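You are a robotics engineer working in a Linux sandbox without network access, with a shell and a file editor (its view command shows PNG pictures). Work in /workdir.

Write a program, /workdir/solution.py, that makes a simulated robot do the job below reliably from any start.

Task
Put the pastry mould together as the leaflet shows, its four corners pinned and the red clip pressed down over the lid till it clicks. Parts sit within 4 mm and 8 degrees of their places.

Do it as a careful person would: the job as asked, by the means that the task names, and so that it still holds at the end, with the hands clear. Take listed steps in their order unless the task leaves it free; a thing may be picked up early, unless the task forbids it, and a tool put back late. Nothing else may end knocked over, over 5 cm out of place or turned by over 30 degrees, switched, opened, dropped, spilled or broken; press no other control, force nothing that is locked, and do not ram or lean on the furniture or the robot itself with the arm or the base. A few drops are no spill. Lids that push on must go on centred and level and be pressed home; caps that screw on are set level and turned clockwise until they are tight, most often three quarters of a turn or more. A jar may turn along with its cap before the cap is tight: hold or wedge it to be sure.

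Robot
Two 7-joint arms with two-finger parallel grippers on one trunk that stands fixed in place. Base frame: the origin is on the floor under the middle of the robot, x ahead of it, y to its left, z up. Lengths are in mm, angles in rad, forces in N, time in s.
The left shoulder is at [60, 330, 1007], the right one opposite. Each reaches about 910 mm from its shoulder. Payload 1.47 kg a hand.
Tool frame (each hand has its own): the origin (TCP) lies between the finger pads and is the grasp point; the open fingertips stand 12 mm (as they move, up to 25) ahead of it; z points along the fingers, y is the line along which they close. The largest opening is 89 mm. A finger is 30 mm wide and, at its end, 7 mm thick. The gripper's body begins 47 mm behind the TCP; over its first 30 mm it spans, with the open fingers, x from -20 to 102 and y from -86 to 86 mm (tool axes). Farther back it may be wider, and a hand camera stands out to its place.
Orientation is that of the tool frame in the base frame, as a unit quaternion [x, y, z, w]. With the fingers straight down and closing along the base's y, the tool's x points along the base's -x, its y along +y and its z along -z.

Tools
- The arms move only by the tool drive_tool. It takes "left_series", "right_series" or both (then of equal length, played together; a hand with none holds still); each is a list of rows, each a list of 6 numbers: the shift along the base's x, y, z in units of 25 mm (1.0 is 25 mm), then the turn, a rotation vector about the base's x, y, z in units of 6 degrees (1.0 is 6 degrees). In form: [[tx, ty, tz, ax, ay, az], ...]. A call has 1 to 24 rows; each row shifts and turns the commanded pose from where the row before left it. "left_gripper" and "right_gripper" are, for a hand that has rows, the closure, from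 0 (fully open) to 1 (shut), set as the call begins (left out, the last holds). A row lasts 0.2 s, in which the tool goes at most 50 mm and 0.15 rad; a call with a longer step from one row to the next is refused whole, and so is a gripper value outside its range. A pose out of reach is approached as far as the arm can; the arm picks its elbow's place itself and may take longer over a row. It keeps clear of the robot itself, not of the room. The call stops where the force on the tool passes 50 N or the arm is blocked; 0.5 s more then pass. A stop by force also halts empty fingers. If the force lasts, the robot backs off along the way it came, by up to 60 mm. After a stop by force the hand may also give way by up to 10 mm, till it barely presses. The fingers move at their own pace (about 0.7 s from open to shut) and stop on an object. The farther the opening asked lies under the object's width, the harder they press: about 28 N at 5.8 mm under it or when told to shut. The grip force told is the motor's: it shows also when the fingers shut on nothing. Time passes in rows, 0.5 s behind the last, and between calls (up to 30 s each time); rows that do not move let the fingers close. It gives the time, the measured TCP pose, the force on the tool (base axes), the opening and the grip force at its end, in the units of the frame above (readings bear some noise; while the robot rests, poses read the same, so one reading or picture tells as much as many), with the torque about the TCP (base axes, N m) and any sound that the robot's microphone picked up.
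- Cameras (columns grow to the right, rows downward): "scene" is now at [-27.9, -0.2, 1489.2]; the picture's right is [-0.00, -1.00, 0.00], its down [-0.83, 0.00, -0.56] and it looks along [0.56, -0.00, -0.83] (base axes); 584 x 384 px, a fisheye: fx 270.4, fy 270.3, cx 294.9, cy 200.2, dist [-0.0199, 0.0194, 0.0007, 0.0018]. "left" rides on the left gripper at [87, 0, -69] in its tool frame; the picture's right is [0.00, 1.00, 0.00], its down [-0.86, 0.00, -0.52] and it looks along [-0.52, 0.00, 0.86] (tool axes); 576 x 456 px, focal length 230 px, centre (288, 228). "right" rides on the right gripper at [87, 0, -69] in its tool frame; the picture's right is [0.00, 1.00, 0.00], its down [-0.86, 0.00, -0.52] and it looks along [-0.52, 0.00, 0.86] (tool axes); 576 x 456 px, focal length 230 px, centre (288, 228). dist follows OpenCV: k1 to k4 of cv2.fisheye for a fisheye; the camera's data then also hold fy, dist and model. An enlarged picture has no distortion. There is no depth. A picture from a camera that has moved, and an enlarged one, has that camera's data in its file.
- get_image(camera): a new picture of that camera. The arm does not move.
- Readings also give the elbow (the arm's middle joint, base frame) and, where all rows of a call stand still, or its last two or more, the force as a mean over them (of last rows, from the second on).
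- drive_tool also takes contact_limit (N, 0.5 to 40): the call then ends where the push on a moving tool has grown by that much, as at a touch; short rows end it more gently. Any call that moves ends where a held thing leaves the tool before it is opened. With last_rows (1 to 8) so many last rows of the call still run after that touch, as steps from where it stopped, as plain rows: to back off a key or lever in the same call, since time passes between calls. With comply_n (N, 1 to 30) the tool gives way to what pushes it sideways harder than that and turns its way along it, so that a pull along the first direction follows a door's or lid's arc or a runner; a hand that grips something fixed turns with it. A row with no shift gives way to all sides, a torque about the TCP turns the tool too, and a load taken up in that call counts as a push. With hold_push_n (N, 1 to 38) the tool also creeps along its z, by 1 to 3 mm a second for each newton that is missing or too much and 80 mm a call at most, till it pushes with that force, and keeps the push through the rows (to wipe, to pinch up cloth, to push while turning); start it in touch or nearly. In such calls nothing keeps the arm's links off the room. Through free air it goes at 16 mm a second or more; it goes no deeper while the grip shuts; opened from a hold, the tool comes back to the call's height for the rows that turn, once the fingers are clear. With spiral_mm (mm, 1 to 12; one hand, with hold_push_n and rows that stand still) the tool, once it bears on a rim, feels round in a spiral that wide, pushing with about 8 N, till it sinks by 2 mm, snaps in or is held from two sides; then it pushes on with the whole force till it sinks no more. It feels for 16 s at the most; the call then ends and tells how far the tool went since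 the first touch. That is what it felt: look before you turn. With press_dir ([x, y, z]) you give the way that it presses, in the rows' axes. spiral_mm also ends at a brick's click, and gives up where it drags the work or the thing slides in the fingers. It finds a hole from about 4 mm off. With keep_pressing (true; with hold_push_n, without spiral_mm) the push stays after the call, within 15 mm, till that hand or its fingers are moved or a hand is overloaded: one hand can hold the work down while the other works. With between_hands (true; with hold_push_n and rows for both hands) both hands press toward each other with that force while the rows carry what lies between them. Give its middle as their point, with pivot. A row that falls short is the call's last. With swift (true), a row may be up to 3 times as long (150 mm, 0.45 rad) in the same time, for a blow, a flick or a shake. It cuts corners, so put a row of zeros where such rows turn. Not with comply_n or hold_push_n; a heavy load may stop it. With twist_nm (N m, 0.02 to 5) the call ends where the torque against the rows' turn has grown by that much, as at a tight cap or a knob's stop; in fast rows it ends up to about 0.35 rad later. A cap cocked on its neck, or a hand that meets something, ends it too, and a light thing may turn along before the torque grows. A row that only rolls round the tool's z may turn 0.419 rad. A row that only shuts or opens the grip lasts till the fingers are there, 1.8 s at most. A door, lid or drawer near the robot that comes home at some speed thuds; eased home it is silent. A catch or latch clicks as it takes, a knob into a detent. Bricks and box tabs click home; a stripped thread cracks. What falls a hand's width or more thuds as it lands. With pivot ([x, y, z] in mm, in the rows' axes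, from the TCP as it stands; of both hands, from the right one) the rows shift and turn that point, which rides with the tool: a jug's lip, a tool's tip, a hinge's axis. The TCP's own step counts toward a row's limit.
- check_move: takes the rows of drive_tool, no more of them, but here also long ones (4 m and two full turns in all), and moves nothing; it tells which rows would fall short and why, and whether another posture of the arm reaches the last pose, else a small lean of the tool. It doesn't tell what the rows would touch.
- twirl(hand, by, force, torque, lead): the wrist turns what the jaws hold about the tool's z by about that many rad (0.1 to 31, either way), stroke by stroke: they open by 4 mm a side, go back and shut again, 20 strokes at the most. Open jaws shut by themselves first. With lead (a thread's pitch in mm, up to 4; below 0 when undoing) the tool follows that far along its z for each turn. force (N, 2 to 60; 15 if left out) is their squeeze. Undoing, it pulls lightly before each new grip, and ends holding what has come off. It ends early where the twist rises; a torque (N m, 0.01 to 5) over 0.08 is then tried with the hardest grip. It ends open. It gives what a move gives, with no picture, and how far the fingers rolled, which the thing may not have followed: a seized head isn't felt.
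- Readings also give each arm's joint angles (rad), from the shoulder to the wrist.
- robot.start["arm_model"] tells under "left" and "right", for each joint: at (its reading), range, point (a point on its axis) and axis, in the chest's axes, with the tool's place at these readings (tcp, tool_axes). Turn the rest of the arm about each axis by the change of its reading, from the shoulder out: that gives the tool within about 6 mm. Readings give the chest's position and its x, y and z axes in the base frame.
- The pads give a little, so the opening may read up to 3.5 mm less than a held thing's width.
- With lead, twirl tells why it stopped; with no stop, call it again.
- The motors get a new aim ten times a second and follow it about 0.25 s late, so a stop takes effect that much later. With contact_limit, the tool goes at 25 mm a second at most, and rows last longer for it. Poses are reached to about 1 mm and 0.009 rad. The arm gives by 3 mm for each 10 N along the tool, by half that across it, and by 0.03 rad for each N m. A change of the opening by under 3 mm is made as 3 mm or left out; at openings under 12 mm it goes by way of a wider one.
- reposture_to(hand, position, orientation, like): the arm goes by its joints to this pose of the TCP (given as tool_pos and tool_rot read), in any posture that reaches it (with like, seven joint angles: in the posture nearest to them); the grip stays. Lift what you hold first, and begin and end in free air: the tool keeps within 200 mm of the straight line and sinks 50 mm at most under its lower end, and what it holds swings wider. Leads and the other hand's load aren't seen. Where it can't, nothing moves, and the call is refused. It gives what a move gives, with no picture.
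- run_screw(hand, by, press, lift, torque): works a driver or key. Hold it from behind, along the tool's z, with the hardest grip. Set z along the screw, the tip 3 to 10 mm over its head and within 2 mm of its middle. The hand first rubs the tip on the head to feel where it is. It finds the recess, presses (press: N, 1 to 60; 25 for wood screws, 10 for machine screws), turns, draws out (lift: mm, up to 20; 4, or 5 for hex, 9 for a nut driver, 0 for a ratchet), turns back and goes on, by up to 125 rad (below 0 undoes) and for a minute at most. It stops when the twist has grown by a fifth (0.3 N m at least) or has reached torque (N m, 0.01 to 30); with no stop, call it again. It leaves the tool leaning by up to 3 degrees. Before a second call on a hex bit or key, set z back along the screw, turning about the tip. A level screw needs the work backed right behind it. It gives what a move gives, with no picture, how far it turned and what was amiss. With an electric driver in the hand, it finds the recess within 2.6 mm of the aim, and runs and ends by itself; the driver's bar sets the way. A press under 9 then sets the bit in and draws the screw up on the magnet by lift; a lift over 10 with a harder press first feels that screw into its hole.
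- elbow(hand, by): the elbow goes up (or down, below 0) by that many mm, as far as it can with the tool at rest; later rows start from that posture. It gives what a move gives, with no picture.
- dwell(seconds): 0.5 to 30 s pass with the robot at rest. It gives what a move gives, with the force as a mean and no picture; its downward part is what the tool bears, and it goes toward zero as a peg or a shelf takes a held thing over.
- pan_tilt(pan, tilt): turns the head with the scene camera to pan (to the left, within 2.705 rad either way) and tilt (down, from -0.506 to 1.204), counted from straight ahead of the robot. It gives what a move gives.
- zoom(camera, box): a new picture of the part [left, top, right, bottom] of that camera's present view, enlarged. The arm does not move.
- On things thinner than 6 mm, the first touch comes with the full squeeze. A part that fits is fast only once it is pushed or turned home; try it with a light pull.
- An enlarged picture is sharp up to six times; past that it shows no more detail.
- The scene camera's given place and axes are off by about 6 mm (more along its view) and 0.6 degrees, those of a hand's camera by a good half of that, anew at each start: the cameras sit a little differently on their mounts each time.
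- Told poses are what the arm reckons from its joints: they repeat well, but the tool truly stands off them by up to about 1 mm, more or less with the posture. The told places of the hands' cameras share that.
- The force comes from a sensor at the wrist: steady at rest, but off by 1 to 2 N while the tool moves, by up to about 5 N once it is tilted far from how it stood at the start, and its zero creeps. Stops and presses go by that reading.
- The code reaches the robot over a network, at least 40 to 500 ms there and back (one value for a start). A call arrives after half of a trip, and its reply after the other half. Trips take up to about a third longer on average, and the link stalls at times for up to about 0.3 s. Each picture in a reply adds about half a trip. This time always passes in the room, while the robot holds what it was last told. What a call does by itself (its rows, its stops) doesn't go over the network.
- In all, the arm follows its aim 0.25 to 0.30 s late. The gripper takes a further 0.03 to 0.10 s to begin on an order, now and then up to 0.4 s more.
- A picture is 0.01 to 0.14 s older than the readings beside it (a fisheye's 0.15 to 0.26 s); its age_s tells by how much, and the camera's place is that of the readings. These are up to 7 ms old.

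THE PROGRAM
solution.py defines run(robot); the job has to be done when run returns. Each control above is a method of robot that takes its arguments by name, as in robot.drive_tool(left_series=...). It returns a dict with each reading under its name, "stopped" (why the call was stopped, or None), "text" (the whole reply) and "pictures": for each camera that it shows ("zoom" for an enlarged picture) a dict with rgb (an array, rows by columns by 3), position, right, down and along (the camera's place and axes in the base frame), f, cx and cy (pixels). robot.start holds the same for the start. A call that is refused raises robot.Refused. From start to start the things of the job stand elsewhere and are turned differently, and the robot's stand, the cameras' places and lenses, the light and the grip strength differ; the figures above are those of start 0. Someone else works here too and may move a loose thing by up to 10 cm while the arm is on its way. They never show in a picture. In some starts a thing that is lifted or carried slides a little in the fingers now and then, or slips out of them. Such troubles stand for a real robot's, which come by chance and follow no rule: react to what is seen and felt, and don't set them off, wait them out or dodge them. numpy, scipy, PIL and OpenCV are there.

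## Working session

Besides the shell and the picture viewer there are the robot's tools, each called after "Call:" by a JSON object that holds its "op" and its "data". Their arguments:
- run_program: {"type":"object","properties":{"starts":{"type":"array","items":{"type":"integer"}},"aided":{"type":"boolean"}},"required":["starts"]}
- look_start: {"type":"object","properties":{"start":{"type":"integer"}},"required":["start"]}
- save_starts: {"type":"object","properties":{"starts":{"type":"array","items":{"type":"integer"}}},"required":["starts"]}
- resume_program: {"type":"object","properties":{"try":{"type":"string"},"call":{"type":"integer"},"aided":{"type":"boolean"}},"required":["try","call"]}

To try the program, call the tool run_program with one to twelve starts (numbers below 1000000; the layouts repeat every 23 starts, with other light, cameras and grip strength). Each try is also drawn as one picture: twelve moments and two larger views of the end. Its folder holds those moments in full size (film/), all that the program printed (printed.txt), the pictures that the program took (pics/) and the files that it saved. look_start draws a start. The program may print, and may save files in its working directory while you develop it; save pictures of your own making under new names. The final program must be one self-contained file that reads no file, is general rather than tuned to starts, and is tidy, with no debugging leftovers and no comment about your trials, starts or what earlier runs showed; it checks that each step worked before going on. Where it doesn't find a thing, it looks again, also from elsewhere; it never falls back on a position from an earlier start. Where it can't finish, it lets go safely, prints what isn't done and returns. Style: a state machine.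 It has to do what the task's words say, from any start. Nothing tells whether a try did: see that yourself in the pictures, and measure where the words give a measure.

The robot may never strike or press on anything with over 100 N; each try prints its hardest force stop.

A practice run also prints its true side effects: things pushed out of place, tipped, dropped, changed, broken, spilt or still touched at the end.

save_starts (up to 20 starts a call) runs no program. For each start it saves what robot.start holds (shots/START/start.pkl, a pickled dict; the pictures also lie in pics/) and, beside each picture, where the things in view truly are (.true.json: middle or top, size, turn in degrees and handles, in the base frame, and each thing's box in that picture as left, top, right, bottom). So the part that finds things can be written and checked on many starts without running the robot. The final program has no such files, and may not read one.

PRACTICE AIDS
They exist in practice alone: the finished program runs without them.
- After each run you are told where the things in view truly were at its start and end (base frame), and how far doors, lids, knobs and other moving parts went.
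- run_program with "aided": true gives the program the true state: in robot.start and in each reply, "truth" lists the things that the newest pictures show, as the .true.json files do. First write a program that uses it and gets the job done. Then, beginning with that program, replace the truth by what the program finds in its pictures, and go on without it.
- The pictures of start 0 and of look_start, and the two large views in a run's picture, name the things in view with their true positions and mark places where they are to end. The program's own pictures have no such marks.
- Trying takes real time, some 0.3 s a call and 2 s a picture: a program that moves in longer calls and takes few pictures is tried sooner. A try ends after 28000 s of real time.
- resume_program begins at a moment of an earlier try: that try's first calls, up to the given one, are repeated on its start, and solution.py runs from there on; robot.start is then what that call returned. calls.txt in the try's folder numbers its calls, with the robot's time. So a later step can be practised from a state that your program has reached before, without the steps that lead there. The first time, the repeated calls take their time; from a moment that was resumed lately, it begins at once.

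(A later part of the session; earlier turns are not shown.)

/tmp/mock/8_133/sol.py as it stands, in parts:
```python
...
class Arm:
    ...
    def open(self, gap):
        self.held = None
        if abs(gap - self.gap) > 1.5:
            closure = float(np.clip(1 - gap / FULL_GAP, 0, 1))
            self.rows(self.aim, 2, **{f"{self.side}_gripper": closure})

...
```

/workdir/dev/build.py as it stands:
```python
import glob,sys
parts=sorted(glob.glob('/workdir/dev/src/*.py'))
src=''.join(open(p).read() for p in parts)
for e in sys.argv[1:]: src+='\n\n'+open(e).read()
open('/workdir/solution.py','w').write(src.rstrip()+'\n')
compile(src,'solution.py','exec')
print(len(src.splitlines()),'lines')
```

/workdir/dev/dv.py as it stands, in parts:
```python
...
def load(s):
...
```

View /tmp/m.png

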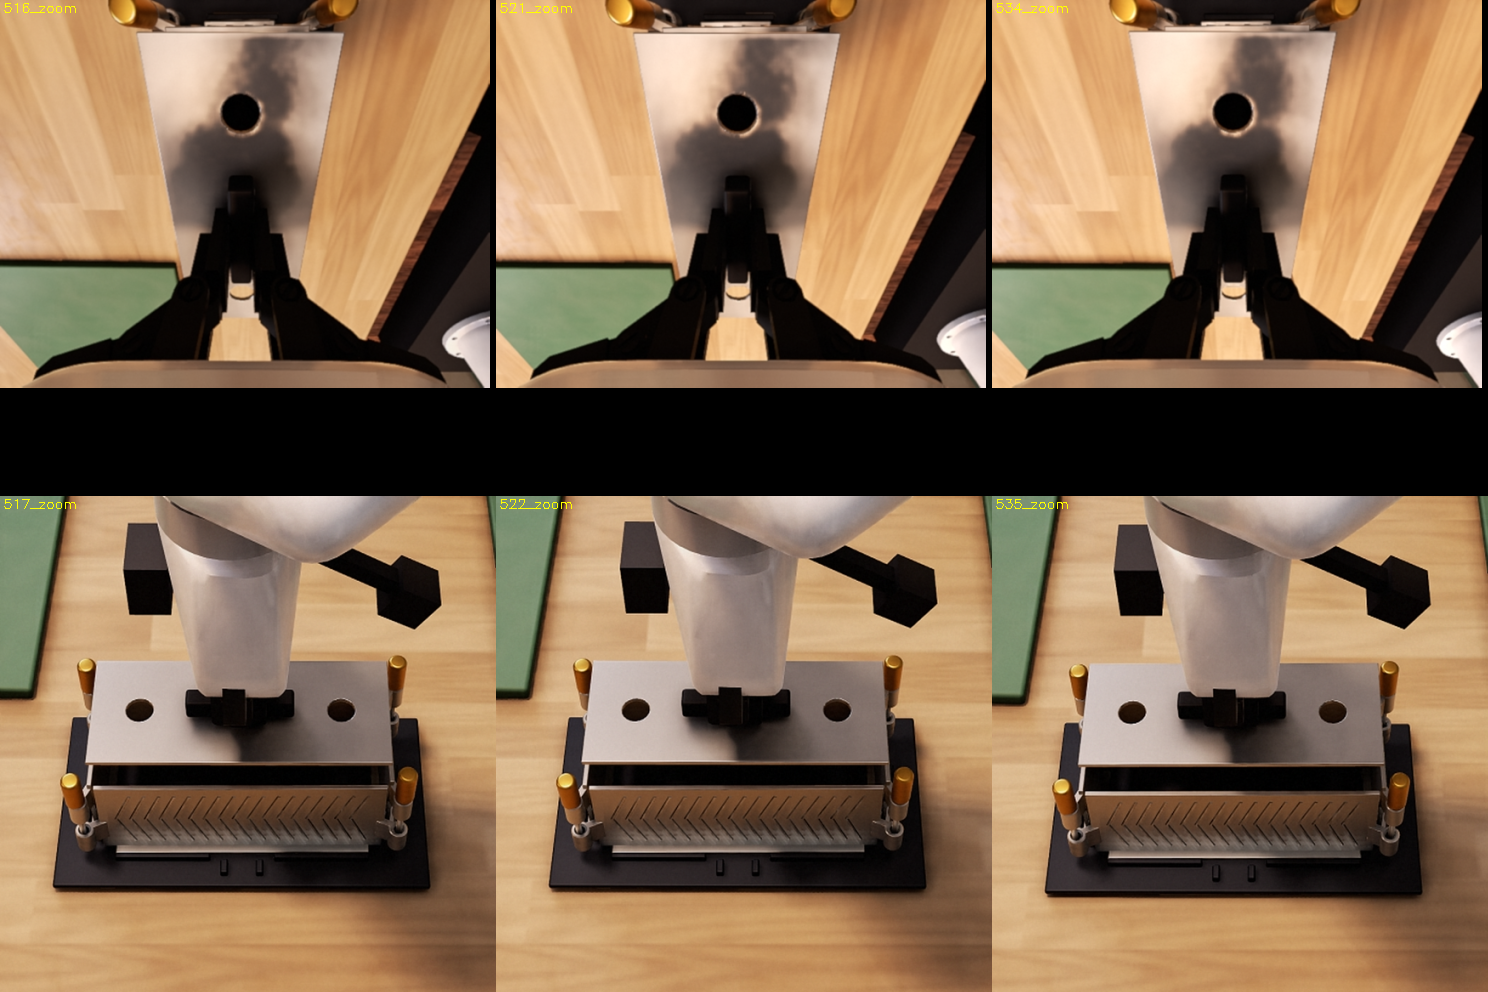

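```bash
cd /workdir; cat > /tmp/t3.py <<'EOF'
import json,glob,os,sys,numpy as np
d='/workdir/runs/026_start48/pics/'
def P(j): 
    T=np.eye(4); T[:3,:3]=np.column_stack([j['right'],j['down'],j['along']]); T[:3,3]=j['position']; return T
C=np.eye(4); a=np.array([-0.515,0,0.857]); C[:3,:3]=np.column_stack([[0,1,0],[-a[2],0,a[0]],a]); C[:3,3]=87,0,-69
print(json.load(open(d+'516_zoom.json')))
for n in (503,512,516,521,524,530,534,567,577,582,585,610,620,624,629,636,644,647,654,693,703,707):
    j=json.load(open(d+'%d_zoom.json'%n)); T=P(j)
    print(n,np.round(T[:3,3],1),np.round(T[:3,0],3),np.round(T[:3,2],3))
EOF
python3 /tmp/t3.py; cat dev/dv.py | head -40
```

```text
{'position': [439.3, -65.0, 942.8], 'right': [-1.0, -0.0002, -0.0], 'down': [-0.0002, 0.8576, 0.5144], 'along': [-0.0, 0.5144, -0.8576], 'f': 285.0, 'cx': 287.2, 'cy': 216.3, 'age_s': 0.043}
503 [ 748.1 -380.7  927. ] [-1.    -0.008  0.002] [-0.006  0.514 -0.858]
512 [438.  -65.1 975.7] [-1. -0.  0.] [-0.     0.514 -0.858]
516 [439.3 -65.  942.8] [-1. -0. -0.] [-0.     0.514 -0.858]
521 [440.6 -65.1 942.1] [-1.    -0.001  0.008] [-0.007  0.515 -0.857]
524 [443.6 -65.2 942.4] [-1.    -0.     0.008] [-0.007  0.515 -0.857]
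530 [443.9 -64.1 942.3] [-1.    -0.001  0.007] [-0.006  0.508 -0.861]
534 [443.9 -64.1 942.2] [-1.    -0.001  0.007] [-0.007  0.508 -0.861]
567 [ 439.1 -212.9  913.9] [ 1.    -0.009 -0.003] [-0.007 -0.516 -0.857]
577 [438.7 -64.7 974.7] [-1.     0.     0.002] [-0.002  0.517 -0.856]
582 [440.1 -64.3 942.1] [-1.    -0.    -0.005] [ 0.004  0.508 -0.861]
585 [443.1 -64.6 941.2] [-1.     0.    -0.005] [ 0.005  0.509 -0.861]
610 [ 438.1 -213.4  914.2] [ 1.    -0.006  0.001] [-0.002 -0.516 -0.857]
620 [442.4 -65.9 974.3] [-1.     0.002  0.004] [-0.002  0.522 -0.853]
624 [443.6 -63.9 941.8] [-1.     0.002  0.005] [-0.003  0.514 -0.858]
629 [443.8 -63.2 942. ] [-1.     0.003  0.011] [-0.008  0.501 -0.865]
636 [442.7 -63.8 942.8] [-1.     0.011  0.007] [-0.     0.498 -0.867]
644 [444.2 -62.4 942.3] [-1.    -0.002  0.013] [-0.012  0.5   -0.866]
647 [444.  -63.8 946.6] [-1.    -0.002  0.013] [-0.012  0.5   -0.866]
654 [442.7 -66.  945.8] [-1.    -0.002 -0.005] [ 0.003  0.508 -0.862]
693 [ 437.  -213.   914.2] [ 1.    -0.004  0.003] [ 0.001 -0.519 -0.855]
703 [442.1 -65.7 974. ] [-1.    -0.003  0.002] [-0.003  0.517 -0.856]
707 [444.1 -65.3 941.1] [-1.    -0.004  0.011] [-0.012  0.51  -0.86 ]
import sys,time,pickle,importlib.util,glob
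src=''.join(open(p).read() for p in sorted(glob.glob('/workdir/dev/src/*.py')))
import os; open('/tmp/sol_dev%d.tmp'%os.getpid(),'w').write(src); os.replace('/tmp/sol_dev%d.tmp'%os.getpid(),'/tmp/sol_dev.py'); sys.path.insert(0,'/tmp'); sys.dont_write_bytecode=True
from sol_dev import *
def yaw_of(T): return math.atan2(T[1,0],T[0,0])/DEG
np.set_printoptions(precision=2,suppress=True,linewidth=170)
STARTS=[0,1,2,4,5,6,7,8,9,12,13,17,19]
SH={'mould sole':SOLE,'long mould wall':LONG,'short mould wall':SHORT,'corner pin':PIN,'mould lid':LID,'pastry chimney':CHIMNEY,'lid clip':CLIP,'mould wall board':WALL_BOARD,'mould lid board':LID_BOARD}
def load(s):
    data,truth=pickle.load(open(f'/workdir/data/{s}.pkl','rb'))
    mounts={'scene':Mount(5,0.5),'left':Mount(2.5,0.3),'right':Mount(2.5,0.3)}
    views=[]
    for p in data:
        p['rgb']=cv2.imdecode(p['rgb'],1)
        if p['tag']=='wide': continue
        v=View(p,mounts[p['cam']],[Thing(hand_shape(round(p['gap'])),p['tool'])] if 'tool' in p else [])
        v.tag=p['tag']; v.cam=p['cam']; v.of=p.get('of'); views.append(v)
    for m in mounts.values(): m.balance([v for v in views if v.mount is m and v.tag in('scene','survey')],740)
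    return views,truth,mounts
def from_truth(t):
    sh=SH[t['name']]; T=pose(t['centre'])@turn(Z,t['yaw'])@pose(-sh.centre)
    return Thing(sh,T)
def overlay(view,things,gamma=1,others=True):
    im=(255*(view.rgb[...,::-1]/255.)**gamma).astype('u1').copy()
    for th in things:
        rest=[t for t in things if t is not th]
        pts=view.visible(th,bulk_of(rest if others else [])).points
        for u,v in view.project(apply(th.T,pts))[0]: cv2.circle(im,(int(u*8),int(v*8)),7,(255,0,255),-1,cv2.LINE_AA,3)
    return im
def sheet(ims,cols,sc,out='/tmp/m.png'):
    ims=[cv2.resize(i,None,fx=sc,fy=sc,interpolation=cv2.INTER_AREA) for i in ims]
    H=max(i.shape[0] for i in ims); W=max(i.shape[1] for i in ims); M=np.zeros((-(-len(ims)//cols)*H,cols*W,3),'u1')
    for k,i in enumerate(ims): M[k//cols*H:k//cols*H+i.shape[0],k%cols*W:k%cols*W+i.shape[1]]=i
    cv2.imwrite(out,M)
```

```bash
cd /workdir; python3 dev/build.py dev/hook.py
```

```text
2580 lines
```

Call:
{"op": "run_program", "data": {"starts": [48,46,70,57,81,60], "aided": true}}

```text
start 48: the program ran to its end; ended at 2177 s after 1062 calls; force stops 0; side effects: none; picture: runs/027_start48/film.png
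truly, at the start (base frame, mm): mould sole middle [640.0, -5.0, 746.0], turned -90.0 degrees; long mould wall middle [757.0, 293.0, 787.0], turned -91.0 degrees; short mould wall middle [623.0, 218.0, 787.0], turned -49.0 degrees; long mould wall middle [649.0, 399.0, 787.0], turned -76.0 degrees; short mould wall middle [730.0, 99.0, 751.0], turned -174.0 degrees; corner pin middle [665.0, -197.0, 792.0], turned -90.0 degrees; corner pin middle [665.0, -242.0, 792.0], turned -90.0 degrees; corner pin middle [665.0, -287.0, 792.0], turned -90.0 degrees; corner pin middle [665.0, -332.0, 792.0], turned -90.0 degrees; mould lid middle [748.0, -295.0, 763.0], turned -90.0 degrees; pastry chimney middle [771.0, -175.0, 770.0], turned -112.0 degrees; pastry chimney middle [570.0, -260.0, 770.0], turned 135.0 degrees; lid clip middle [605.0, -380.0, 805.0], turned -90.0 degrees; mould wall board middle [659.0, 295.0, 746.0], turned -91.0 degrees
truly, at the end (base frame, mm): mould sole middle [439.0, 0.0, 746.0], turned -90.0 degrees; long mould wall middle [477.0, 1.0, 782.0], turned -90.0 degrees; short mould wall middle [439.0, 92.0, 782.0], turned 0.0 degrees; long mould wall middle [402.0, -1.0, 782.0], turned 90.0 degrees; short mould wall middle [439.0, -92.0, 782.0], turned -180.0 degrees; corner pin middle [480.0, -96.0, 797.0], turned 89.0 degrees; corner pin middle [480.0, 97.0, 797.0], turned 89.0 degrees; corner pin middle [398.0, -97.0, 797.0], turned 90.0 degrees; corner pin middle [397.0, 96.0, 797.0], turned 135.0 degrees; mould lid middle [440.0, 0.0, 822.0], turned -90.0 degrees; pastry chimney middle [677.0, -215.0, 764.0], turned -74.0 degrees; pastry chimney middle [441.0, -60.0, 824.0], turned -45.0 degrees; lid clip middle [439.0, 0.0, 800.0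], turned -91.0 degrees
Looking again: the sole slipped out of the left hand.
Looking again: the long wall slipped out of the left hand.
Looking again: the mould seems to have been disturbed.
Looking again: the pin has left its place.
Looking again: the pin has left its place.
Looking again: the short wall has left its place.
Looking again: the lid does not go into its place.
Looking again: the lid does not go into its place.
Looking again: the pin has left its place.
Looking again: the lid slipped out of the right hand.
Looking again: the mould seems to have been disturbed.
Looking again: the chimney is not where it was.
Looking again: no hand can take the chimney.
Looking again: no hand can take the chimney.
Looking again: no hand can take the chimney.
Looking again: no hand can take the chimney.
Looking again: no hand can take the chimney.
Looking again: no hand can take the chimney.
Looking again: no hand can take the chimney.
Looking again: no hand can take the chimney.
Looking again: no hand can take the chimney.
Looking again: no hand can take the chimney.
Looking again: no hand can take the chimney.
Looking again: no hand can take the chimney.
Looking again: no hand can take the chimney.
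Not done: chimney

start 46: the program ran to its end; ended at 1107 s after 619 calls; force stops 0; side effects: none; picture: runs/027_start46/film.png
truly, at the start (base frame, mm): mould sole middle [641.0, 20.0, 746.0], turned -88.0 degrees; long mould wall middle [797.0, 365.0, 787.0], turned 104.0 degrees; short mould wall middle [766.0, 137.0, 748.0], turned 165.0 degrees; long mould wall middle [701.0, 410.0, 787.0], turned 101.0 degrees; short mould wall middle [689.0, 236.0, 787.0], turned -18.0 degrees; corner pin middle [665.0, -197.0, 792.0], turned -90.0 degrees; corner pin middle [665.0, -242.0, 792.0], turned -90.0 degrees; corner pin middle [665.0, -287.0, 792.0], turned -90.0 degrees; corner pin middle [665.0, -332.0, 792.0], turned -90.0 degrees; mould lid middle [748.0, -295.0, 763.0], turned -90.0 degrees; pastry chimney middle [726.0, -166.0, 770.0], turned -99.0 degrees; pastry chimney middle [628.0, -453.0, 752.0], turned 77.0 degrees; lid clip middle [605.0, -380.0, 805.0], turned -90.0 degrees; mould wall board middle [668.0, 313.0, 746.0], turned -93.0 degrees
truly, at the end (base frame, mm): mould sole middle [449.0, -1.0, 746.0], turned -90.0 degrees; long mould wall middle [411.0, 0.0, 782.0], turned 90.0 degrees; short mould wall middle [449.0, -93.0, 782.0], turned -180.0 degrees; long mould wall middle [486.0, 0.0, 782.0], turned -90.0 degrees; short mould wall middle [449.0, 92.0, 782.0], turned 0.0 degrees; corner pin middle [490.0, -97.0, 797.0], turned 78.0 degrees; corner pin middle [408.0, 96.0, 797.0], turned 99.0 degrees; corner pin middle [490.0, 95.0, 797.0], turned 89.0 degrees; corner pin middle [407.0, -97.0, 797.0], turned 90.0 degrees; mould lid middle [449.0, 0.0, 822.0], turned 90.0 degrees; pastry chimney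 middle [449.0, 60.0, 824.0], turned 80.0 degrees; pastry chimney middle [450.0, -60.0, 824.0], turned 84.0 degrees; lid clip middle [449.0, -1.0, 800.0], turned -90.0 degrees
Looking again: the short wall met something over its place.
Looking again: the pin slipped out of the right hand.
The mould is put together.

start 70: the program ran to its end; ended at 865 s after 464 calls; force stops 0; side effects: none; picture: runs/027_start70/film.png
truly, at the start (base frame, mm): mould sole middle [640.0, 45.0, 746.0], turned -90.0 degrees; long mould wall middle [848.0, 433.0, 747.0], turned 105.0 degrees; short mould wall middle [537.0, 305.0, 787.0], turned -113.0 degrees; long mould wall middle [693.0, 186.0, 775.0], turned -179.0 degrees; short mould wall middle [677.0, 421.0, 787.0], turned -116.0 degrees; corner pin middle [665.0, -147.0, 792.0], turned -90.0 degrees; corner pin middle [665.0, -192.0, 792.0], turned -90.0 degrees; corner pin middle [665.0, -237.0, 792.0], turned -90.0 degrees; corner pin middle [665.0, -282.0, 792.0], turned -90.0 degrees; mould lid middle [748.0, -245.0, 763.0], turned -90.0 degrees; pastry chimney middle [611.0, -385.0, 758.0], turned 162.0 degrees; pastry chimney middle [573.0, -231.0, 770.0], turned -124.0 degrees; lid clip middle [605.0, -330.0, 805.0], turned -90.0 degrees; mould wall board middle [660.0, 335.0, 746.0], turned -90.0 degrees; mould lid board middle [660.0, -245.0, 762.0], turned -90.0 degrees
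truly, at the end (base frame, mm): mould sole middle [430.0, 2.0, 746.0], turned -90.0 degrees; long mould wall middle [392.0, 2.0, 782.0], turned 90.0 degrees; short mould wall middle [428.0, -91.0, 782.0], turned -180.0 degrees; long mould wall middle [468.0, 2.0, 782.0], turned -90.0 degrees; short mould wall middle [430.0, 95.0, 782.0], turned 0.0 degrees; corner pin middle [470.0, -95.0, 797.0], turned 89.0 degrees; corner pin middle [471.0, 99.0, 797.0], turned -134.0 degrees; corner pin middle [387.0, -95.0, 797.0], turned -135.0 degrees; corner pin middle [388.0, 100.0, 797.0], turned 136.0 degrees; mould lid middle [430.0, 2.0, 822.0], turned 90.0 degrees; pastry chimney middle [431.0, 62.0, 824.0], turned -17.0 degrees; pastry chimney middle [431.0, -58.0, 824.0], turned 55.0 degrees; lid clip middle [430.0, 2.0, 800.0], turned 90.0 degrees
The mould is put together.

start 57: the program ran to its end; ended at 746 s after 428 calls; force stops 0; side effects: none; picture: runs/027_start57/film.png
truly, at the start (base frame, mm): mould sole middle [590.0, 145.0, 746.0], turned -90.0 degrees; long mould wall middle [738.0, 400.0, 787.0], turned 97.0 degrees; short mould wall middle [481.0, 403.0, 787.0], turned -12.0 degrees; long mould wall middle [637.0, 471.0, 787.0], turned -80.0 degrees; short mould wall middle [607.0, 317.0, 787.0], turned 39.0 degrees; corner pin middle [615.0, -47.0, 792.0], turned -90.0 degrees; corner pin middle [615.0, -92.0, 792.0], turned -90.0 degrees; corner pin middle [615.0, -137.0, 792.0], turned -90.0 degrees; corner pin middle [615.0, -182.0, 792.0], turned -90.0 degrees; mould lid middle [698.0, -145.0, 763.0], turned -90.0 degrees; pastry chimney middle [540.0, -50.0, 770.0], turned -90.0 degrees; pastry chimney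 middle [512.0, -134.0, 770.0], turned -146.0 degrees; lid clip middle [555.0, -230.0, 805.0], turned -90.0 degrees; mould lid board middle [610.0, -145.0, 762.0], turned -90.0 degrees; mould wall board middle [608.0, 424.0, 746.0], turned -92.0 degrees
truly, at the end (base frame, mm): mould sole middle [379.0, 41.0, 746.0], turned -90.0 degrees; long mould wall middle [417.0, 40.0, 782.0], turned -90.0 degrees; short mould wall middle [378.0, 134.0, 782.0], turned -1.0 degrees; long mould wall middle [341.0, 42.0, 782.0], turned 90.0 degrees; short mould wall middle [380.0, -52.0, 782.0], turned 178.0 degrees; corner pin middle [419.0, 137.0, 797.0], turned -91.0 degrees; corner pin middle [422.0, -58.0, 797.0], turned -44.0 degrees; corner pin middle [337.0, 138.0, 797.0], turned 135.0 degrees; corner pin middle [339.0, -55.0, 797.0], turned -90.0 degrees; mould lid middle [379.0, 39.0, 823.0], turned -90.0 degrees; pastry chimney middle [379.0, -21.0, 824.0], turned -90.0 degrees; pastry chimney middle [379.0, 98.0, 824.0], turned -147.0 degrees; lid clip middle [379.0, 41.0, 800.0], turned 90.0 degrees
The mould is put together.

start 81: the program ran to its end; ended at 1026 s after 531 calls; force stops 0; side effects: none; picture: runs/027_start81/film.png
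truly, at the start (base frame, mm): mould sole middle [590.0, -5.0, 746.0], turned -90.0 degrees; long mould wall middle [654.0, 306.0, 787.0], turned 64.0 degrees; short mould wall middle [748.0, 161.0, 747.0], turned 99.0 degrees; long mould wall middle [610.0, 329.0, 787.0], turned 71.0 degrees; short mould wall middle [546.0, 402.0, 787.0], turned -19.0 degrees; corner pin middle [615.0, -197.0, 792.0], turned -90.0 degrees; corner pin middle [615.0, -242.0, 792.0], turned -90.0 degrees; corner pin middle [615.0, -287.0, 792.0], turned -90.0 degrees; corner pin middle [615.0, -332.0, 792.0], turned -90.0 degrees; mould lid middle [698.0, -295.0, 763.0], turned -90.0 degrees; pastry chimney middle [709.0, -166.0, 770.0], turned -12.0 degrees; pastry chimney middle [527.0, -344.0, 770.0], turned 171.0 degrees; lid clip middle [555.0, -380.0, 805.0], turned -90.0 degrees; mould wall board middle [608.0, 330.0, 746.0], turned -109.0 degrees; mould lid board middle [610.0, -295.0, 762.0], turned -90.0 degrees
truly, at the end (base frame, mm): mould sole middle [441.0, 0.0, 746.0], turned -90.0 degrees; long mould wall middle [479.0, 1.0, 782.0], turned -90.0 degrees; short mould wall middle [442.0, 93.0, 782.0], turned 1.0 degrees; long mould wall middle [403.0, 0.0, 782.0], turned 90.0 degrees; short mould wall middle [441.0, -93.0, 782.0], turned 179.0 degrees; corner pin middle [483.0, 98.0, 797.0], turned -90.0 degrees; corner pin middle [482.0, -97.0, 797.0], turned -46.0 degrees; corner pin middle [400.0, 95.0, 797.0], turned -90.0 degrees; corner pin middle [400.0, -96.0, 797.0], turned -90.0 degrees; mould lid middle [442.0, -2.0, 822.0], turned 90.0 degrees; pastry chimney middle [441.0, -62.0, 824.0], turned -13.0 degrees; pastry chimney middle [441.0, 58.0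, 824.0], turned 166.0 degrees; lid clip middle [441.0, 0.0, 800.0], turned 90.0 degrees
Looking again: the sole slipped out of the left hand.
Looking again: the short wall met something over its place.
The mould is put together.

start 60: the program ran to its end; ended at 898 s after 429 calls; force stops 0; side effects: none; picture: runs/027_start60/film.png
truly, at the start (base frame, mm): mould sole middle [590.0, 45.0, 746.0], turned -90.0 degrees; long mould wall middle [711.0, 272.0, 787.0], turned -109.0 degrees; short mould wall middle [518.0, 389.0, 787.0], turned -134.0 degrees; long mould wall middle [630.0, 269.0, 787.0], turned 92.0 degrees; short mould wall middle [596.0, 473.0, 787.0], turned 74.0 degrees; corner pin middle [615.0, -147.0, 792.0], turned -90.0 degrees; corner pin middle [615.0, -192.0, 792.0], turned -90.0 degrees; corner pin middle [615.0, -237.0, 792.0], turned -90.0 degrees; corner pin middle [615.0, -282.0, 792.0], turned -90.0 degrees; mould lid middle [698.0, -245.0, 763.0], turned -90.0 degrees; pastry chimney middle [542.0, -258.0, 770.0], turned 86.0 degrees; pastry chimney middle [573.0, -211.0, 770.0], turned 56.0 degrees; lid clip middle [555.0, -330.0, 805.0], turned -90.0 degrees; mould wall board middle [599.0, 345.0, 746.0], turned -100.0 degrees; mould lid board middle [610.0, -245.0, 762.0], turned -90.0 degrees
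truly, at the end (base frame, mm): mould sole middle [419.0, 39.0, 746.0], turned -90.0 degrees; long mould wall middle [381.0, 39.0, 782.0], turned 90.0 degrees; short mould wall middle [419.0, 132.0, 782.0], turned 0.0 degrees; long mould wall middle [457.0, 39.0, 782.0], turned -91.0 degrees; short mould wall middle [418.0, -53.0, 782.0], turned -180.0 degrees; corner pin middle [459.0, -57.0, 797.0], turned 90.0 degrees; corner pin middle [460.0, 136.0, 797.0], turned 91.0 degrees; corner pin middle [376.0, -57.0, 797.0], turned -134.0 degrees; corner pin middle [376.0, 136.0, 797.0], turned 135.0 degrees; mould lid middle [420.0, 41.0, 822.0], turned 90.0 degrees; pastry chimney middle [420.0, -19.0, 824.0], turned -94.0 degrees; pastry chimney middle [420.0, 101.0, 824.0], turned -125.0 degrees; lid clip middle [419.0, 39.0, 800.0], turned -90.0 degrees
The mould is put together.
```

```bash
cd /workdir; python3 dev/sum.py 027 0 | cut -c1-170 | uniq -c | sed 's/^ *1 //' | head -90; grep -E "^  table" runs/027_start*/log.txt | cut -c5-260
```

```text
##### 027_start46
#30  plan sole [641 20 746 ] 91 tilt 0 left w 53 gap 66 feel True lean 0 0 0.2s
#107  plan long wall [798 366 787 ] 103 tilt 0 left w 3 gap 25 skew 10 lean 10 1 0.2s
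== insert #191 short wall !! TROUBLE the short wall met something over its place
== insert #294 pin !! TROUBLE the pin slipped out of the right hand
#365  plan pin [587 -88 745] 179 tilt 90 left w 4 gap 20 feel True lean 0 5 1.0s
#532  plan chimney [ 627 -453 752] -63 tilt 86 right w 26 gap 46 lean 4 3 aside True 4.6s
  >> The mould is put together.
##### 027_start48
#30  plan short wall [729 100 752 ] -173 tilt 82 left w 66 gap 82 lean 10 4 aside True 2.2s
#76  plan sole [639 -4 746 ] 89 tilt 0 left w 53 gap 66 feel True lean 0 0 0.2s
== set_down #92 sole !! TROUBLE the sole slipped out of the left hand
#104  plan sole [564 -2 745] 90 tilt 0 left w 53 gap 66 feel True lean 0 0 0.2s
== insert #192 long wall !! TROUBLE the long wall slipped out of the left hand
== release #379 pin !! TROUBLE the mould seems to have been disturbed
== insert #433 lid   ** sole followed sole [442.5   0.9 745.6] yaw 90.2 tilt 0.0 3.9 0.0
== insert #433 lid !! TROUBLE the pin has left its place
== insert #467 lid !! TROUBLE the pin has left its place
== insert #509 lid !! TROUBLE the short wall has left its place
== insert #569 lid !! TROUBLE the lid does not go into its place
== insert #648 lid !! TROUBLE the lid does not go into its place
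== insert #730 lid !! TROUBLE the pin has left its place
== seek #760 lid   ** sole followed sole [439.1   0.6 745.6] yaw 90.1 tilt 0.0 3.5 0.1
== insert #789 lid !! TROUBLE the lid slipped out of the right hand
== seek #791 lid   ** WRONG short mould wall [439.0, -92.0, 782.0] -180.0 0 <> short wall [438.3 -91.6 781.4] yaw -179.2 tilt 10.7
== release #894 chimney !! TROUBLE the mould seems to have been disturbed
== seek #898 chimney   ** WRONG short mould wall [439.0, -92.0, 782.0] -180.0 0 <> short wall [440.1 -92.1 781.3] yaw -179.5 tilt 10.7
== approach #916 chimney !! TROUBLE the chimney is not where it was
== choose #940 chimney !! TROUBLE no hand can take the chimney
== choose #948 chimney !! TROUBLE no hand can take the chimney
== choose #958 chimney !! TROUBLE no hand can take the chimney
== choose #967 chimney !! TROUBLE no hand can take the chimney
== choose #977 chimney !! TROUBLE no hand can take the chimney
== choose #986 chimney !! TROUBLE no hand can take the chimney
== choose #995 chimney !! TROUBLE no hand can take the chimney
== choose #1004 chimney !! TROUBLE no hand can take the chimney
== choose #1013 chimney !! TROUBLE no hand can take the chimney
== choose #1022 chimney !! TROUBLE no hand can take the chimney
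== choose #1032 chimney !! TROUBLE no hand can take the chimney
== choose #1041 chimney !! TROUBLE no hand can take the chimney
== choose #1050 chimney !! TROUBLE no hand can take the chimney
== choose #1060 chimney !! IMPASSE
  >> Not done: chimney
##### 027_start57
#30  plan sole [590 143 746 ] 90 tilt 0 left w 53 gap 66 feel True lean 0 0 0.2s
  >> The mould is put together.
##### 027_start60
#29  plan sole [590 45 746 ] 90 tilt 0 left w 53 gap 66 feel True lean 0 0 0.2s
  >> The mould is put together.
##### 027_start70
#30  plan sole [638 43 746 ] 89 tilt 0 left w 53 gap 66 feel True lean 0 0 0.2s
#109  plan long wall [846 431 748] 104 tilt 92 left w 3 gap 15 skew 18 feel True lean 16 7 0.6s
  >> The mould is put together.
##### 027_start81
#30  plan sole [590 -2 746 ] 90 tilt 0 left w 53 gap 66 feel True lean 0 0 0.2s
== set_down #46 sole !! TROUBLE the sole slipped out of the left hand
#58  plan sole [485 -4 745] 86 tilt 0 left w 53 gap 66 feel True lean 0 0 0.2s
== insert #241 short wall !! TROUBLE the short wall met something over its place
  >> The mould is put together.
/027_start46/log.txt:  table 740.0 [-1.   1.4  2.   5.1 -4.2  1.4] [-2.8  0.7  0.5  2.7  0.8 -2.3] [-0.5  3.1 -7.  -1.2 -1.8 -1.8] sole [641.   20.5 746. ] yaw 91.4 tilt 0.0
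/027_start46/log.txt:  table 740.4 [-1.2  1.   3.7  5.7 -3.6  2.4] [-2.1  0.1  0.3  2.3  0.1 -1. ] [-0.8  4.5 -6.9 -0.7 -2.2 -0.4] sole [448.7  -0.4 746.4] yaw -90.0 tilt 0.0
/027_start48/log.txt:  table 740.0 [-0.1 -4.8  4.9  4.1  3.3 -2.5] [-0.3  0.9  2.2 -2.7 -1.4 -0.4] [ 2.4  1.1 -5.8 -0.4 -1.1  0.3] sole [639.7  -4.4 746. ] yaw 89.9 tilt 0.1
/027_start48/log.txt:  table 739.6 [ 0.9 -5.5  4.5  4.1  2.1 -3.3] [-0.2  1.3  2.  -1.7 -1.1 -0.9] [ 1.8  2.4 -5.3  0.3 -0.5 -0.2] sole [438.6   0.4 745.6] yaw 90.2 tilt 0.0
/027_start57/log.txt:  table 740.0 [ 1.1  0.8 -1.3  1.2  1.3  1.4] [ 2.7 -0.1  7.   0.7 -2.2  2.4] [ 0.6 -0.6  8.   1.4 -0.9 -2.7] sole [590.9 143.5 746. ] yaw 90.0 tilt 0.1
/027_start57/log.txt:  table 740.2 [ 2.5  3.1  2.5  3.3 -0.5  1.6] [ 2.4  0.1  7.3  1.2 -2.1  1.5] [ 0.6 -0.2  8.3  2.  -0.1 -3.2] sole [379.6  39.6 746.2] yaw 89.8 tilt 0.0
/027_start60/log.txt:  table 740.0 [ 3.3  6.8 -1.8  3.2 -2.6  4.3] [ 0.4 -2.7 -8.5  0.3  0.9  3.8] [ 0.4  3.3 -2.6  2.8 -1.8 -0.2] sole [590.9  45.3 746. ] yaw 90.0 tilt 0.1
/027_start60/log.txt:  table 739.9 [ 3.1  4.5 -3.7  2.4 -3.   3.7] [ 0.8 -3.5 -8.7 -0.   0.4  2.2] [-0.4  4.1 -2.6  3.4 -0.8 -1.2] sole [420.2  40.3 745.9] yaw -89.9 tilt 0.0
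/027_start70/log.txt:  table 740.0 [3.7 4.4 7.1 1.  1.7 7.8] [ 1.1  0.6 -1.2  0.   1.3 -1.6] [  1.9   2.7 -12.   -0.7  -0.4   2. ] sole [638.6  43.4 746. ] yaw 89.9 tilt 0.1
/027_start70/log.txt:  table 739.5 [3.9 1.7 7.9 0.2 1.3 7.1] [ 0.8 -1.  -1.2 -0.7  1.6 -2.2] [  2.2   3.1 -11.5  -0.9  -0.7   1.6] sole [429.1   0.9 745.5] yaw 90.2 tilt 0.0
/027_start81/log.txt:  table 740.0 [  3.1   9.8 -10.2   8.6   2.4  -1.4] [-3.9  0.1  1.3 -2.1  0.4 -1.3] [ 2.9  3.9 -6.8 -1.8  0.5 -0.7] sole [590.2  -2.7 746. ] yaw 90.0 tilt 0.1
/027_start81/log.txt:  table 738.8 [  2.    5.3 -13.5   5.9   3.2   0.1] [-3.  -0.5  2.  -2.6 -0.7 -1. ] [ 2.4  4.7 -6.5 -1.4  0.3  0.2] sole [440.8   1.6 744.8] yaw 89.8 tilt 0.0
```

```bash
cd /workdir; grep -vE "^     #" runs/027_start48/log.txt | awk '/^== release #379/,/^== insert #467/' | cut -c1-210 | sed -E 's/(\.[0-9])[0-9]+/\1/g' | head -70; cat dev/rv.py; cat dev/fm.py
```

```text
== release #379 pin
  watch pin [480.9 -99.4 796.4] yaw -179.8 tilt 0.6 [ 0.4 -4.7 -0. ] [-0.9  4.3  0. ] 0.2 m 0.2 AMISS
!! TROUBLE the mould seems to have been disturbed
  misfit [-0.4  0.4  0.1] 0.1 OK m 0.7
== recover #383 pin
== seek #383 pin
  watch pin [480.  -95.4 796.3] yaw -179.8 tilt 0.6 [-0.9  4.  -0.1] [ 0.3  0.  -0.1] 0.4 m 0.6 
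  confirm chimney [ 570.5 -259.9  769.6] yaw 0.0 tilt 0.0 moved 0.7 0.0 0.5 0.5
  stock 7s
== choose #393 pin
  plan pin [ 665.1 -333.   791.8] yaw -0.0 tilt 0.0 right w 11 gap 31 skew 0 feel False lean 0 cost 0.0 aside False 0.7s
== approach #393 pin
  confirm pin [ 664.6 -332.9  791.4] yaw 0.0 tilt 0.0 moved 0.7 0.0 0.5 0.6
== grasp #397 pin
== carry #402 pin
== insert #402 pin
  gauge #406 d [-0.9  0.7 -0.4] [-0.4  1.8  0. ] m 0.7 sole 0.4 [-2.8  0.4 85. ] wob [ 0.2 -0.1 -0.1  0.2  0.2  0.1] [ 0.  -0.   0.  -0.   0.2 -0. ]
  gauge #409 d [0.5 0.  0.1] [ 0.1  0.5 -0. ] m 0.7 sole 0.4 [ 1.4 -0.7 84.7] wob [ 0.2 -0.1 -0.1  0.1  0.2  0.1] [ 0.  -0.   0.  -0.   0.2 -0.1]
  gauge #413 d [-0.3 -0.1  0.7] [ 0.1  0.3 -0. ] m 0.6 sole 0.4 [-0.4  0.4 59. ] wob [ 0.  0. -0.  0.  0.  0.] [ 0.  -0.   0.  -0.1  0.2 -0. ]
  height pin [-0.5  0.3  0.1]
== release #419 pin
  misfit [-0.3 -0.3  0. ] 0.3 OK m 0.7
== choose #423 pin
  plan lid [ 747.9 -295.3  763.5] yaw 90.1 tilt 0.0 right w 10.8 gap 32.8 skew 0 feel False lean 0 cost 0.0 aside False 0.2s
== approach #423 lid
  confirm lid [ 747.6 -294.8  763.1] yaw 89.9 tilt 0.0 moved 0.7 0.2 0.4 0.5
== grasp #428 lid
== carry #433 lid
== insert #433 lid
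  ** sole followed sole [442.5   0.9 745.6] yaw 90.2 tilt 0.0 3.9 0.0
  watch long wall [480.9   1.5 781.6] yaw -89.6 tilt 0.1 [4.8 0.3 0.2] [-0.4  0.8  0.1] 0.1 m 0.1 
  watch short wall [442.4 -92.2 781.6] yaw -179.6 tilt 0.1 [ 3.5 -0.3 -0. ] [ 0.5  0.5 -0. ] 0.2 m 0.5 
  watch short wall [441.7  93.5 781.5] yaw 0.4 tilt 0.1 [3.8 0.4 0. ] [-0.4 -0.1 -0. ] 0.1 m 0.4 
  watch pin [480.6 -94.8 796.2] yaw -179.8 tilt 1.9 [ 1.   0.7 -0.1] [ 3.5 -0.9  0.1] 1.1 m 0.6 AMISS
  watch pin [483.4  98.3 796.3] yaw 0.2 tilt 1.4 [ 3.7  1.  -0. ] [-0.2  0.6 -0. ] 0.4 m 0.1 
  watch pin [395.5 -95.9 796.6] yaw -179.8 tilt 3.0 [-1.5  0.9  0.2] [ 4.9 -0.4 -0. ] 0.1 m 0.6 AMISS
  watch pin [394.7  97.8 796.6] yaw 0.2 tilt 3.0 [-1.6  1.3  0.2] [-5.3  0.8 -0. ] 0.1 m 0.5 AMISS
  gauge #436 d [-0.6  1.  -0.9] [ 0.1 -0.5 -0.1] m 0.6 sole 0.6 [-0.7  4.6 60. ] wob [ 0.1 -0.   0.1  0.1  0.1 -0. ] [ 0.  -0.   0.   0.   0.   0.1]
  watch pin [395.  -96.7 796.6] yaw -179.8 tilt 3.0 [-0.5 -0.8  0.1] [ 5.6  0.9 -0. ] 0.1 m 0.6 AMISS
  watch pin [394.4  97.5 796.5] yaw 0.2 tilt 3.0 [-0.2 -0.3 -0. ] [-5.5  0.6 -0.1] 0.1 m 0.5 AMISS
  gauge #439 d [0.4 0.4 0.7] [ 0. -0. -0.] m 0.6 sole 0.6 [-0.9 -1.  59.4] wob [ 0.1  0.   0.3 -0.   0.1 -0.1] [ 0.  -0.1 -0.1 -0.   0.   0.1]
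!! TROUBLE the pin has left its place
== recover #439 lid
== put_away #439 lid
== seek #446 lid
  watch long wall [476.4   1.5 781.2] yaw -90.0 tilt 0.4 [-4.3  0.2 -0.4] [-0.4 -3.7 -0.4] 0.4 m 0.6 
  watch short wall [438.8 -91.6 781.6] yaw -179.2 tilt 0.4 [-3.8  0.2  0. ] [ 4.2 -0.1  0. ] 0.6 m 0.5 
  watch short wall [438.   93.2 781.6] yaw 0.0 tilt 0.0 [-3.8 -0.2  0. ] [-4.2 -0.3  0. ] 0.2 m 0.7 
  watch pin [480.3  97.5 796.4] yaw 0.2 tilt 2.6 [-3.1 -0.6  0. ] [0.5 0.2 0. ] 0.7 m 0.7 
  watch pin [397.2 -96.2 796.5] yaw -179.8 tilt 0.5 [ 2.2  0.5 -0.1] [0.  0.2 0.1] 0.5 m 0.6 
  watch pin [396.4  97.2 796.3] yaw 0.2 tilt 0.9 [ 2.  -0.2 -0.2] [-0.2  0.2 -0. ] 0.4 m 0.6 
  confirm lid [ 438.2 -299.3  751.1] yaw 89.9 tilt 0.0 moved 3.4 0.4 0.7 0.7
  confirm clip [ 605.3 -379.8  804.8] yaw 90.4 tilt 0.0 moved 1.0 0.2 0.4 0.4
  confirm chimney [ 570.1 -259.8  769.6] yaw 0.0 tilt 0.0 moved 0.5 0.0 0.6 0.6
  stock 6s
== choose #457 lid
  plan lid [ 438.2 -299.3  751.1] yaw 89.9 tilt 0.0 right w 10.8 gap 32.8 skew 0 feel False lean 0 cost 0.0 aside False 0.3s
== approach #457 lid
  confirm lid [ 438.1 -299.   751.1] yaw 90.0 tilt 0.0 moved 0.3 0.1 0.6 0.6
== grasp #462 lid
== carry #467 lid
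== insert #467 lid
# exec after dv.py: run viewer
import os,json
NAMES={s.name:s for s in (SOLE,LONG,SHORT,PIN,LID,CHIMNEY,CLIP,WALL_BOARD,LID_BOARD,LEAFLET)}
class Run:
    def __init__(s,d):
        s.d=d if d.startswith('/') else sorted(glob.glob('/workdir/runs/'+d+'*'))[0]
        s.fits=pickle.load(open(s.d+'/fits.pkl','rb'))
        zc=[int(l.split()[0]) for l in open(s.d+'/calls.txt') if l.split()[-1]=='zoom']
        zp=sorted(glob.glob(s.d+'/pics/*_zoom.png'),key=lambda p:int(os.path.basename(p).split('_')[0]))
        for k in [int(l.split()[0][1:]) for l in open(s.d+'/log.txt') if ' refused ' in l and l.lstrip()[0]=='#']: zc=[c+(c>=k) for c in zc]
        s.pic=dict(zip(zc,zp)); s.mounts={}
    def view(s,rec):
        n,cam,T,told,wood,hands=rec
        p=json.load(open(s.pic[n][:-3]+'json')); p['rgb']=cv2.imread(s.pic[n])[...,::-1].copy()
        m=s.mounts.setdefault(cam,Mount(6,.6) if cam=='scene' else Mount(3.5,.35)); m.wood=wood
        v=View(p,m,[Thing({'fore':FOREARM,'upper':UPPER_ARM}.get(k) or hand_shape(k),H) for k,H in hands])
        d=inv(v.told)@T; m.error=np.r_[d[:3,3],rotvec(d[:3,:3])]; v.n=n; v.cam=cam; v.fitted=m.error.copy(); return v
    def at(s,n,tag=None,k=-1):
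        f=[f for f in s.fits if f[1]==n and tag in(None,f[0])][k]
        return [s.view(r) for r in f[2]],[Thing(NAMES[a],T) for a,T in f[3]]
    def show(s,ns,cols=4,sc=.7,gamma=.7,zoom=1,out='/tmp/m.png',tag=None,plain=False):
        ims=[]
        for n in ns:
            vs,ths=s.at(n,tag)
            for v in vs:
                v.mount.error=v.fitted
                im=overlay(v,[] if plain else [t for t in ths if v.shows(t) and t.shape is not LEAFLET],gamma); cv2.putText(im,'%d'%v.n,(3,14),0,.5,(0,255,255),1); ims.append(im)
        sheet(ims,cols,sc,out)
def crop(v,things,pt,half,size=400,gamma=.8,dots=True):
    c,q=v.project(np.array(pt,float)); h=v.f*half/q[2]; k=size/2/h
    M=np.array([[k,0,size/2-k*c[0]],[0,k,size/2-k*c[1]]])
    im=cv2.warpAffine((255*(v.rgb[...,::-1]/255.)**gamma).astype('u1'),M,(size,size),flags=cv2.INTER_CUBIC)
    for th in things if dots else ():
        pts=v.visible(th,bulk_of([t for t in things if t is not th])).points
        for u,w in v.project(apply(th.T,pts))[0]@M[:,:2].T+M[:,2]: cv2.circle(im,(int(u*8),int(w*8)),8,(255,0,255),-1,cv2.LINE_AA,3)
    cv2.putText(im,str(getattr(v,'n','')),(3,14),0,.5,(0,255,255),1); return im
# false shifts of the sole on recorded views: fm.py i/k
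exec(open('/workdir/dev/dv.py').read()); exec(open('/workdir/dev/rv.py').read()); cv2.setNumThreads(1)
i,k=map(int,sys.argv[1].split('/')); rnd=np.random.default_rng(0); out=[]
for d in (sorted(glob.glob('/workdir/runs/020_*'))+sorted(glob.glob('/workdir/runs/023_start[34][78]'))+sorted(glob.glob('/workdir/runs/024_*')))[i::k]:
    r=Run(d); n0=next((int(l.split()[2][1:]) for l in open(d+'/log.txt') if l.startswith('== calibrate')),9999)
    fs=[f for f in r.fits if f[1]>n0+25 and f[0] in('gauge','release','watch')]
    for f in [f for f in fs if f[0]=='watch'][::2]+[f for f in fs if f[0]!='watch'][::4]:
        views,things=r.at(f[1],f[0])
        for v in views: v.mount.error=v.fitted
        sole=next(t for t in things if t.shape is SOLE)
        if tilt_of(sole.T)>.5: continue
        sh=np.arange(-15,16,1.5); t0=time.time(); m0=merit(views,sole,things); res=[]
        for g in scan(views,sole,grid(sole.T,Z,np.arange(-6,6.1),sh,sh),things,2):
            w,ft=best_fit(views,SOLE,[g],[t for t in things if t is not sole],FLAT)[0]
            if np.dot(apart(ft.T,sole.T),(1,2))>3.5: res.append((w-m0,w,np.dot(apart(ft.T,sole.T),(1,2))))
        if res and max(res)[0]>.03 and max(res)[1]>.3: print(d[-14:],f[:2],len(views),'m0 %.2f gain %.2f worth %.2f off %.1f'%(m0,*max(res)),flush=True)
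        out.append(time.time()-t0)
print(len(out),np.mean(out))
```

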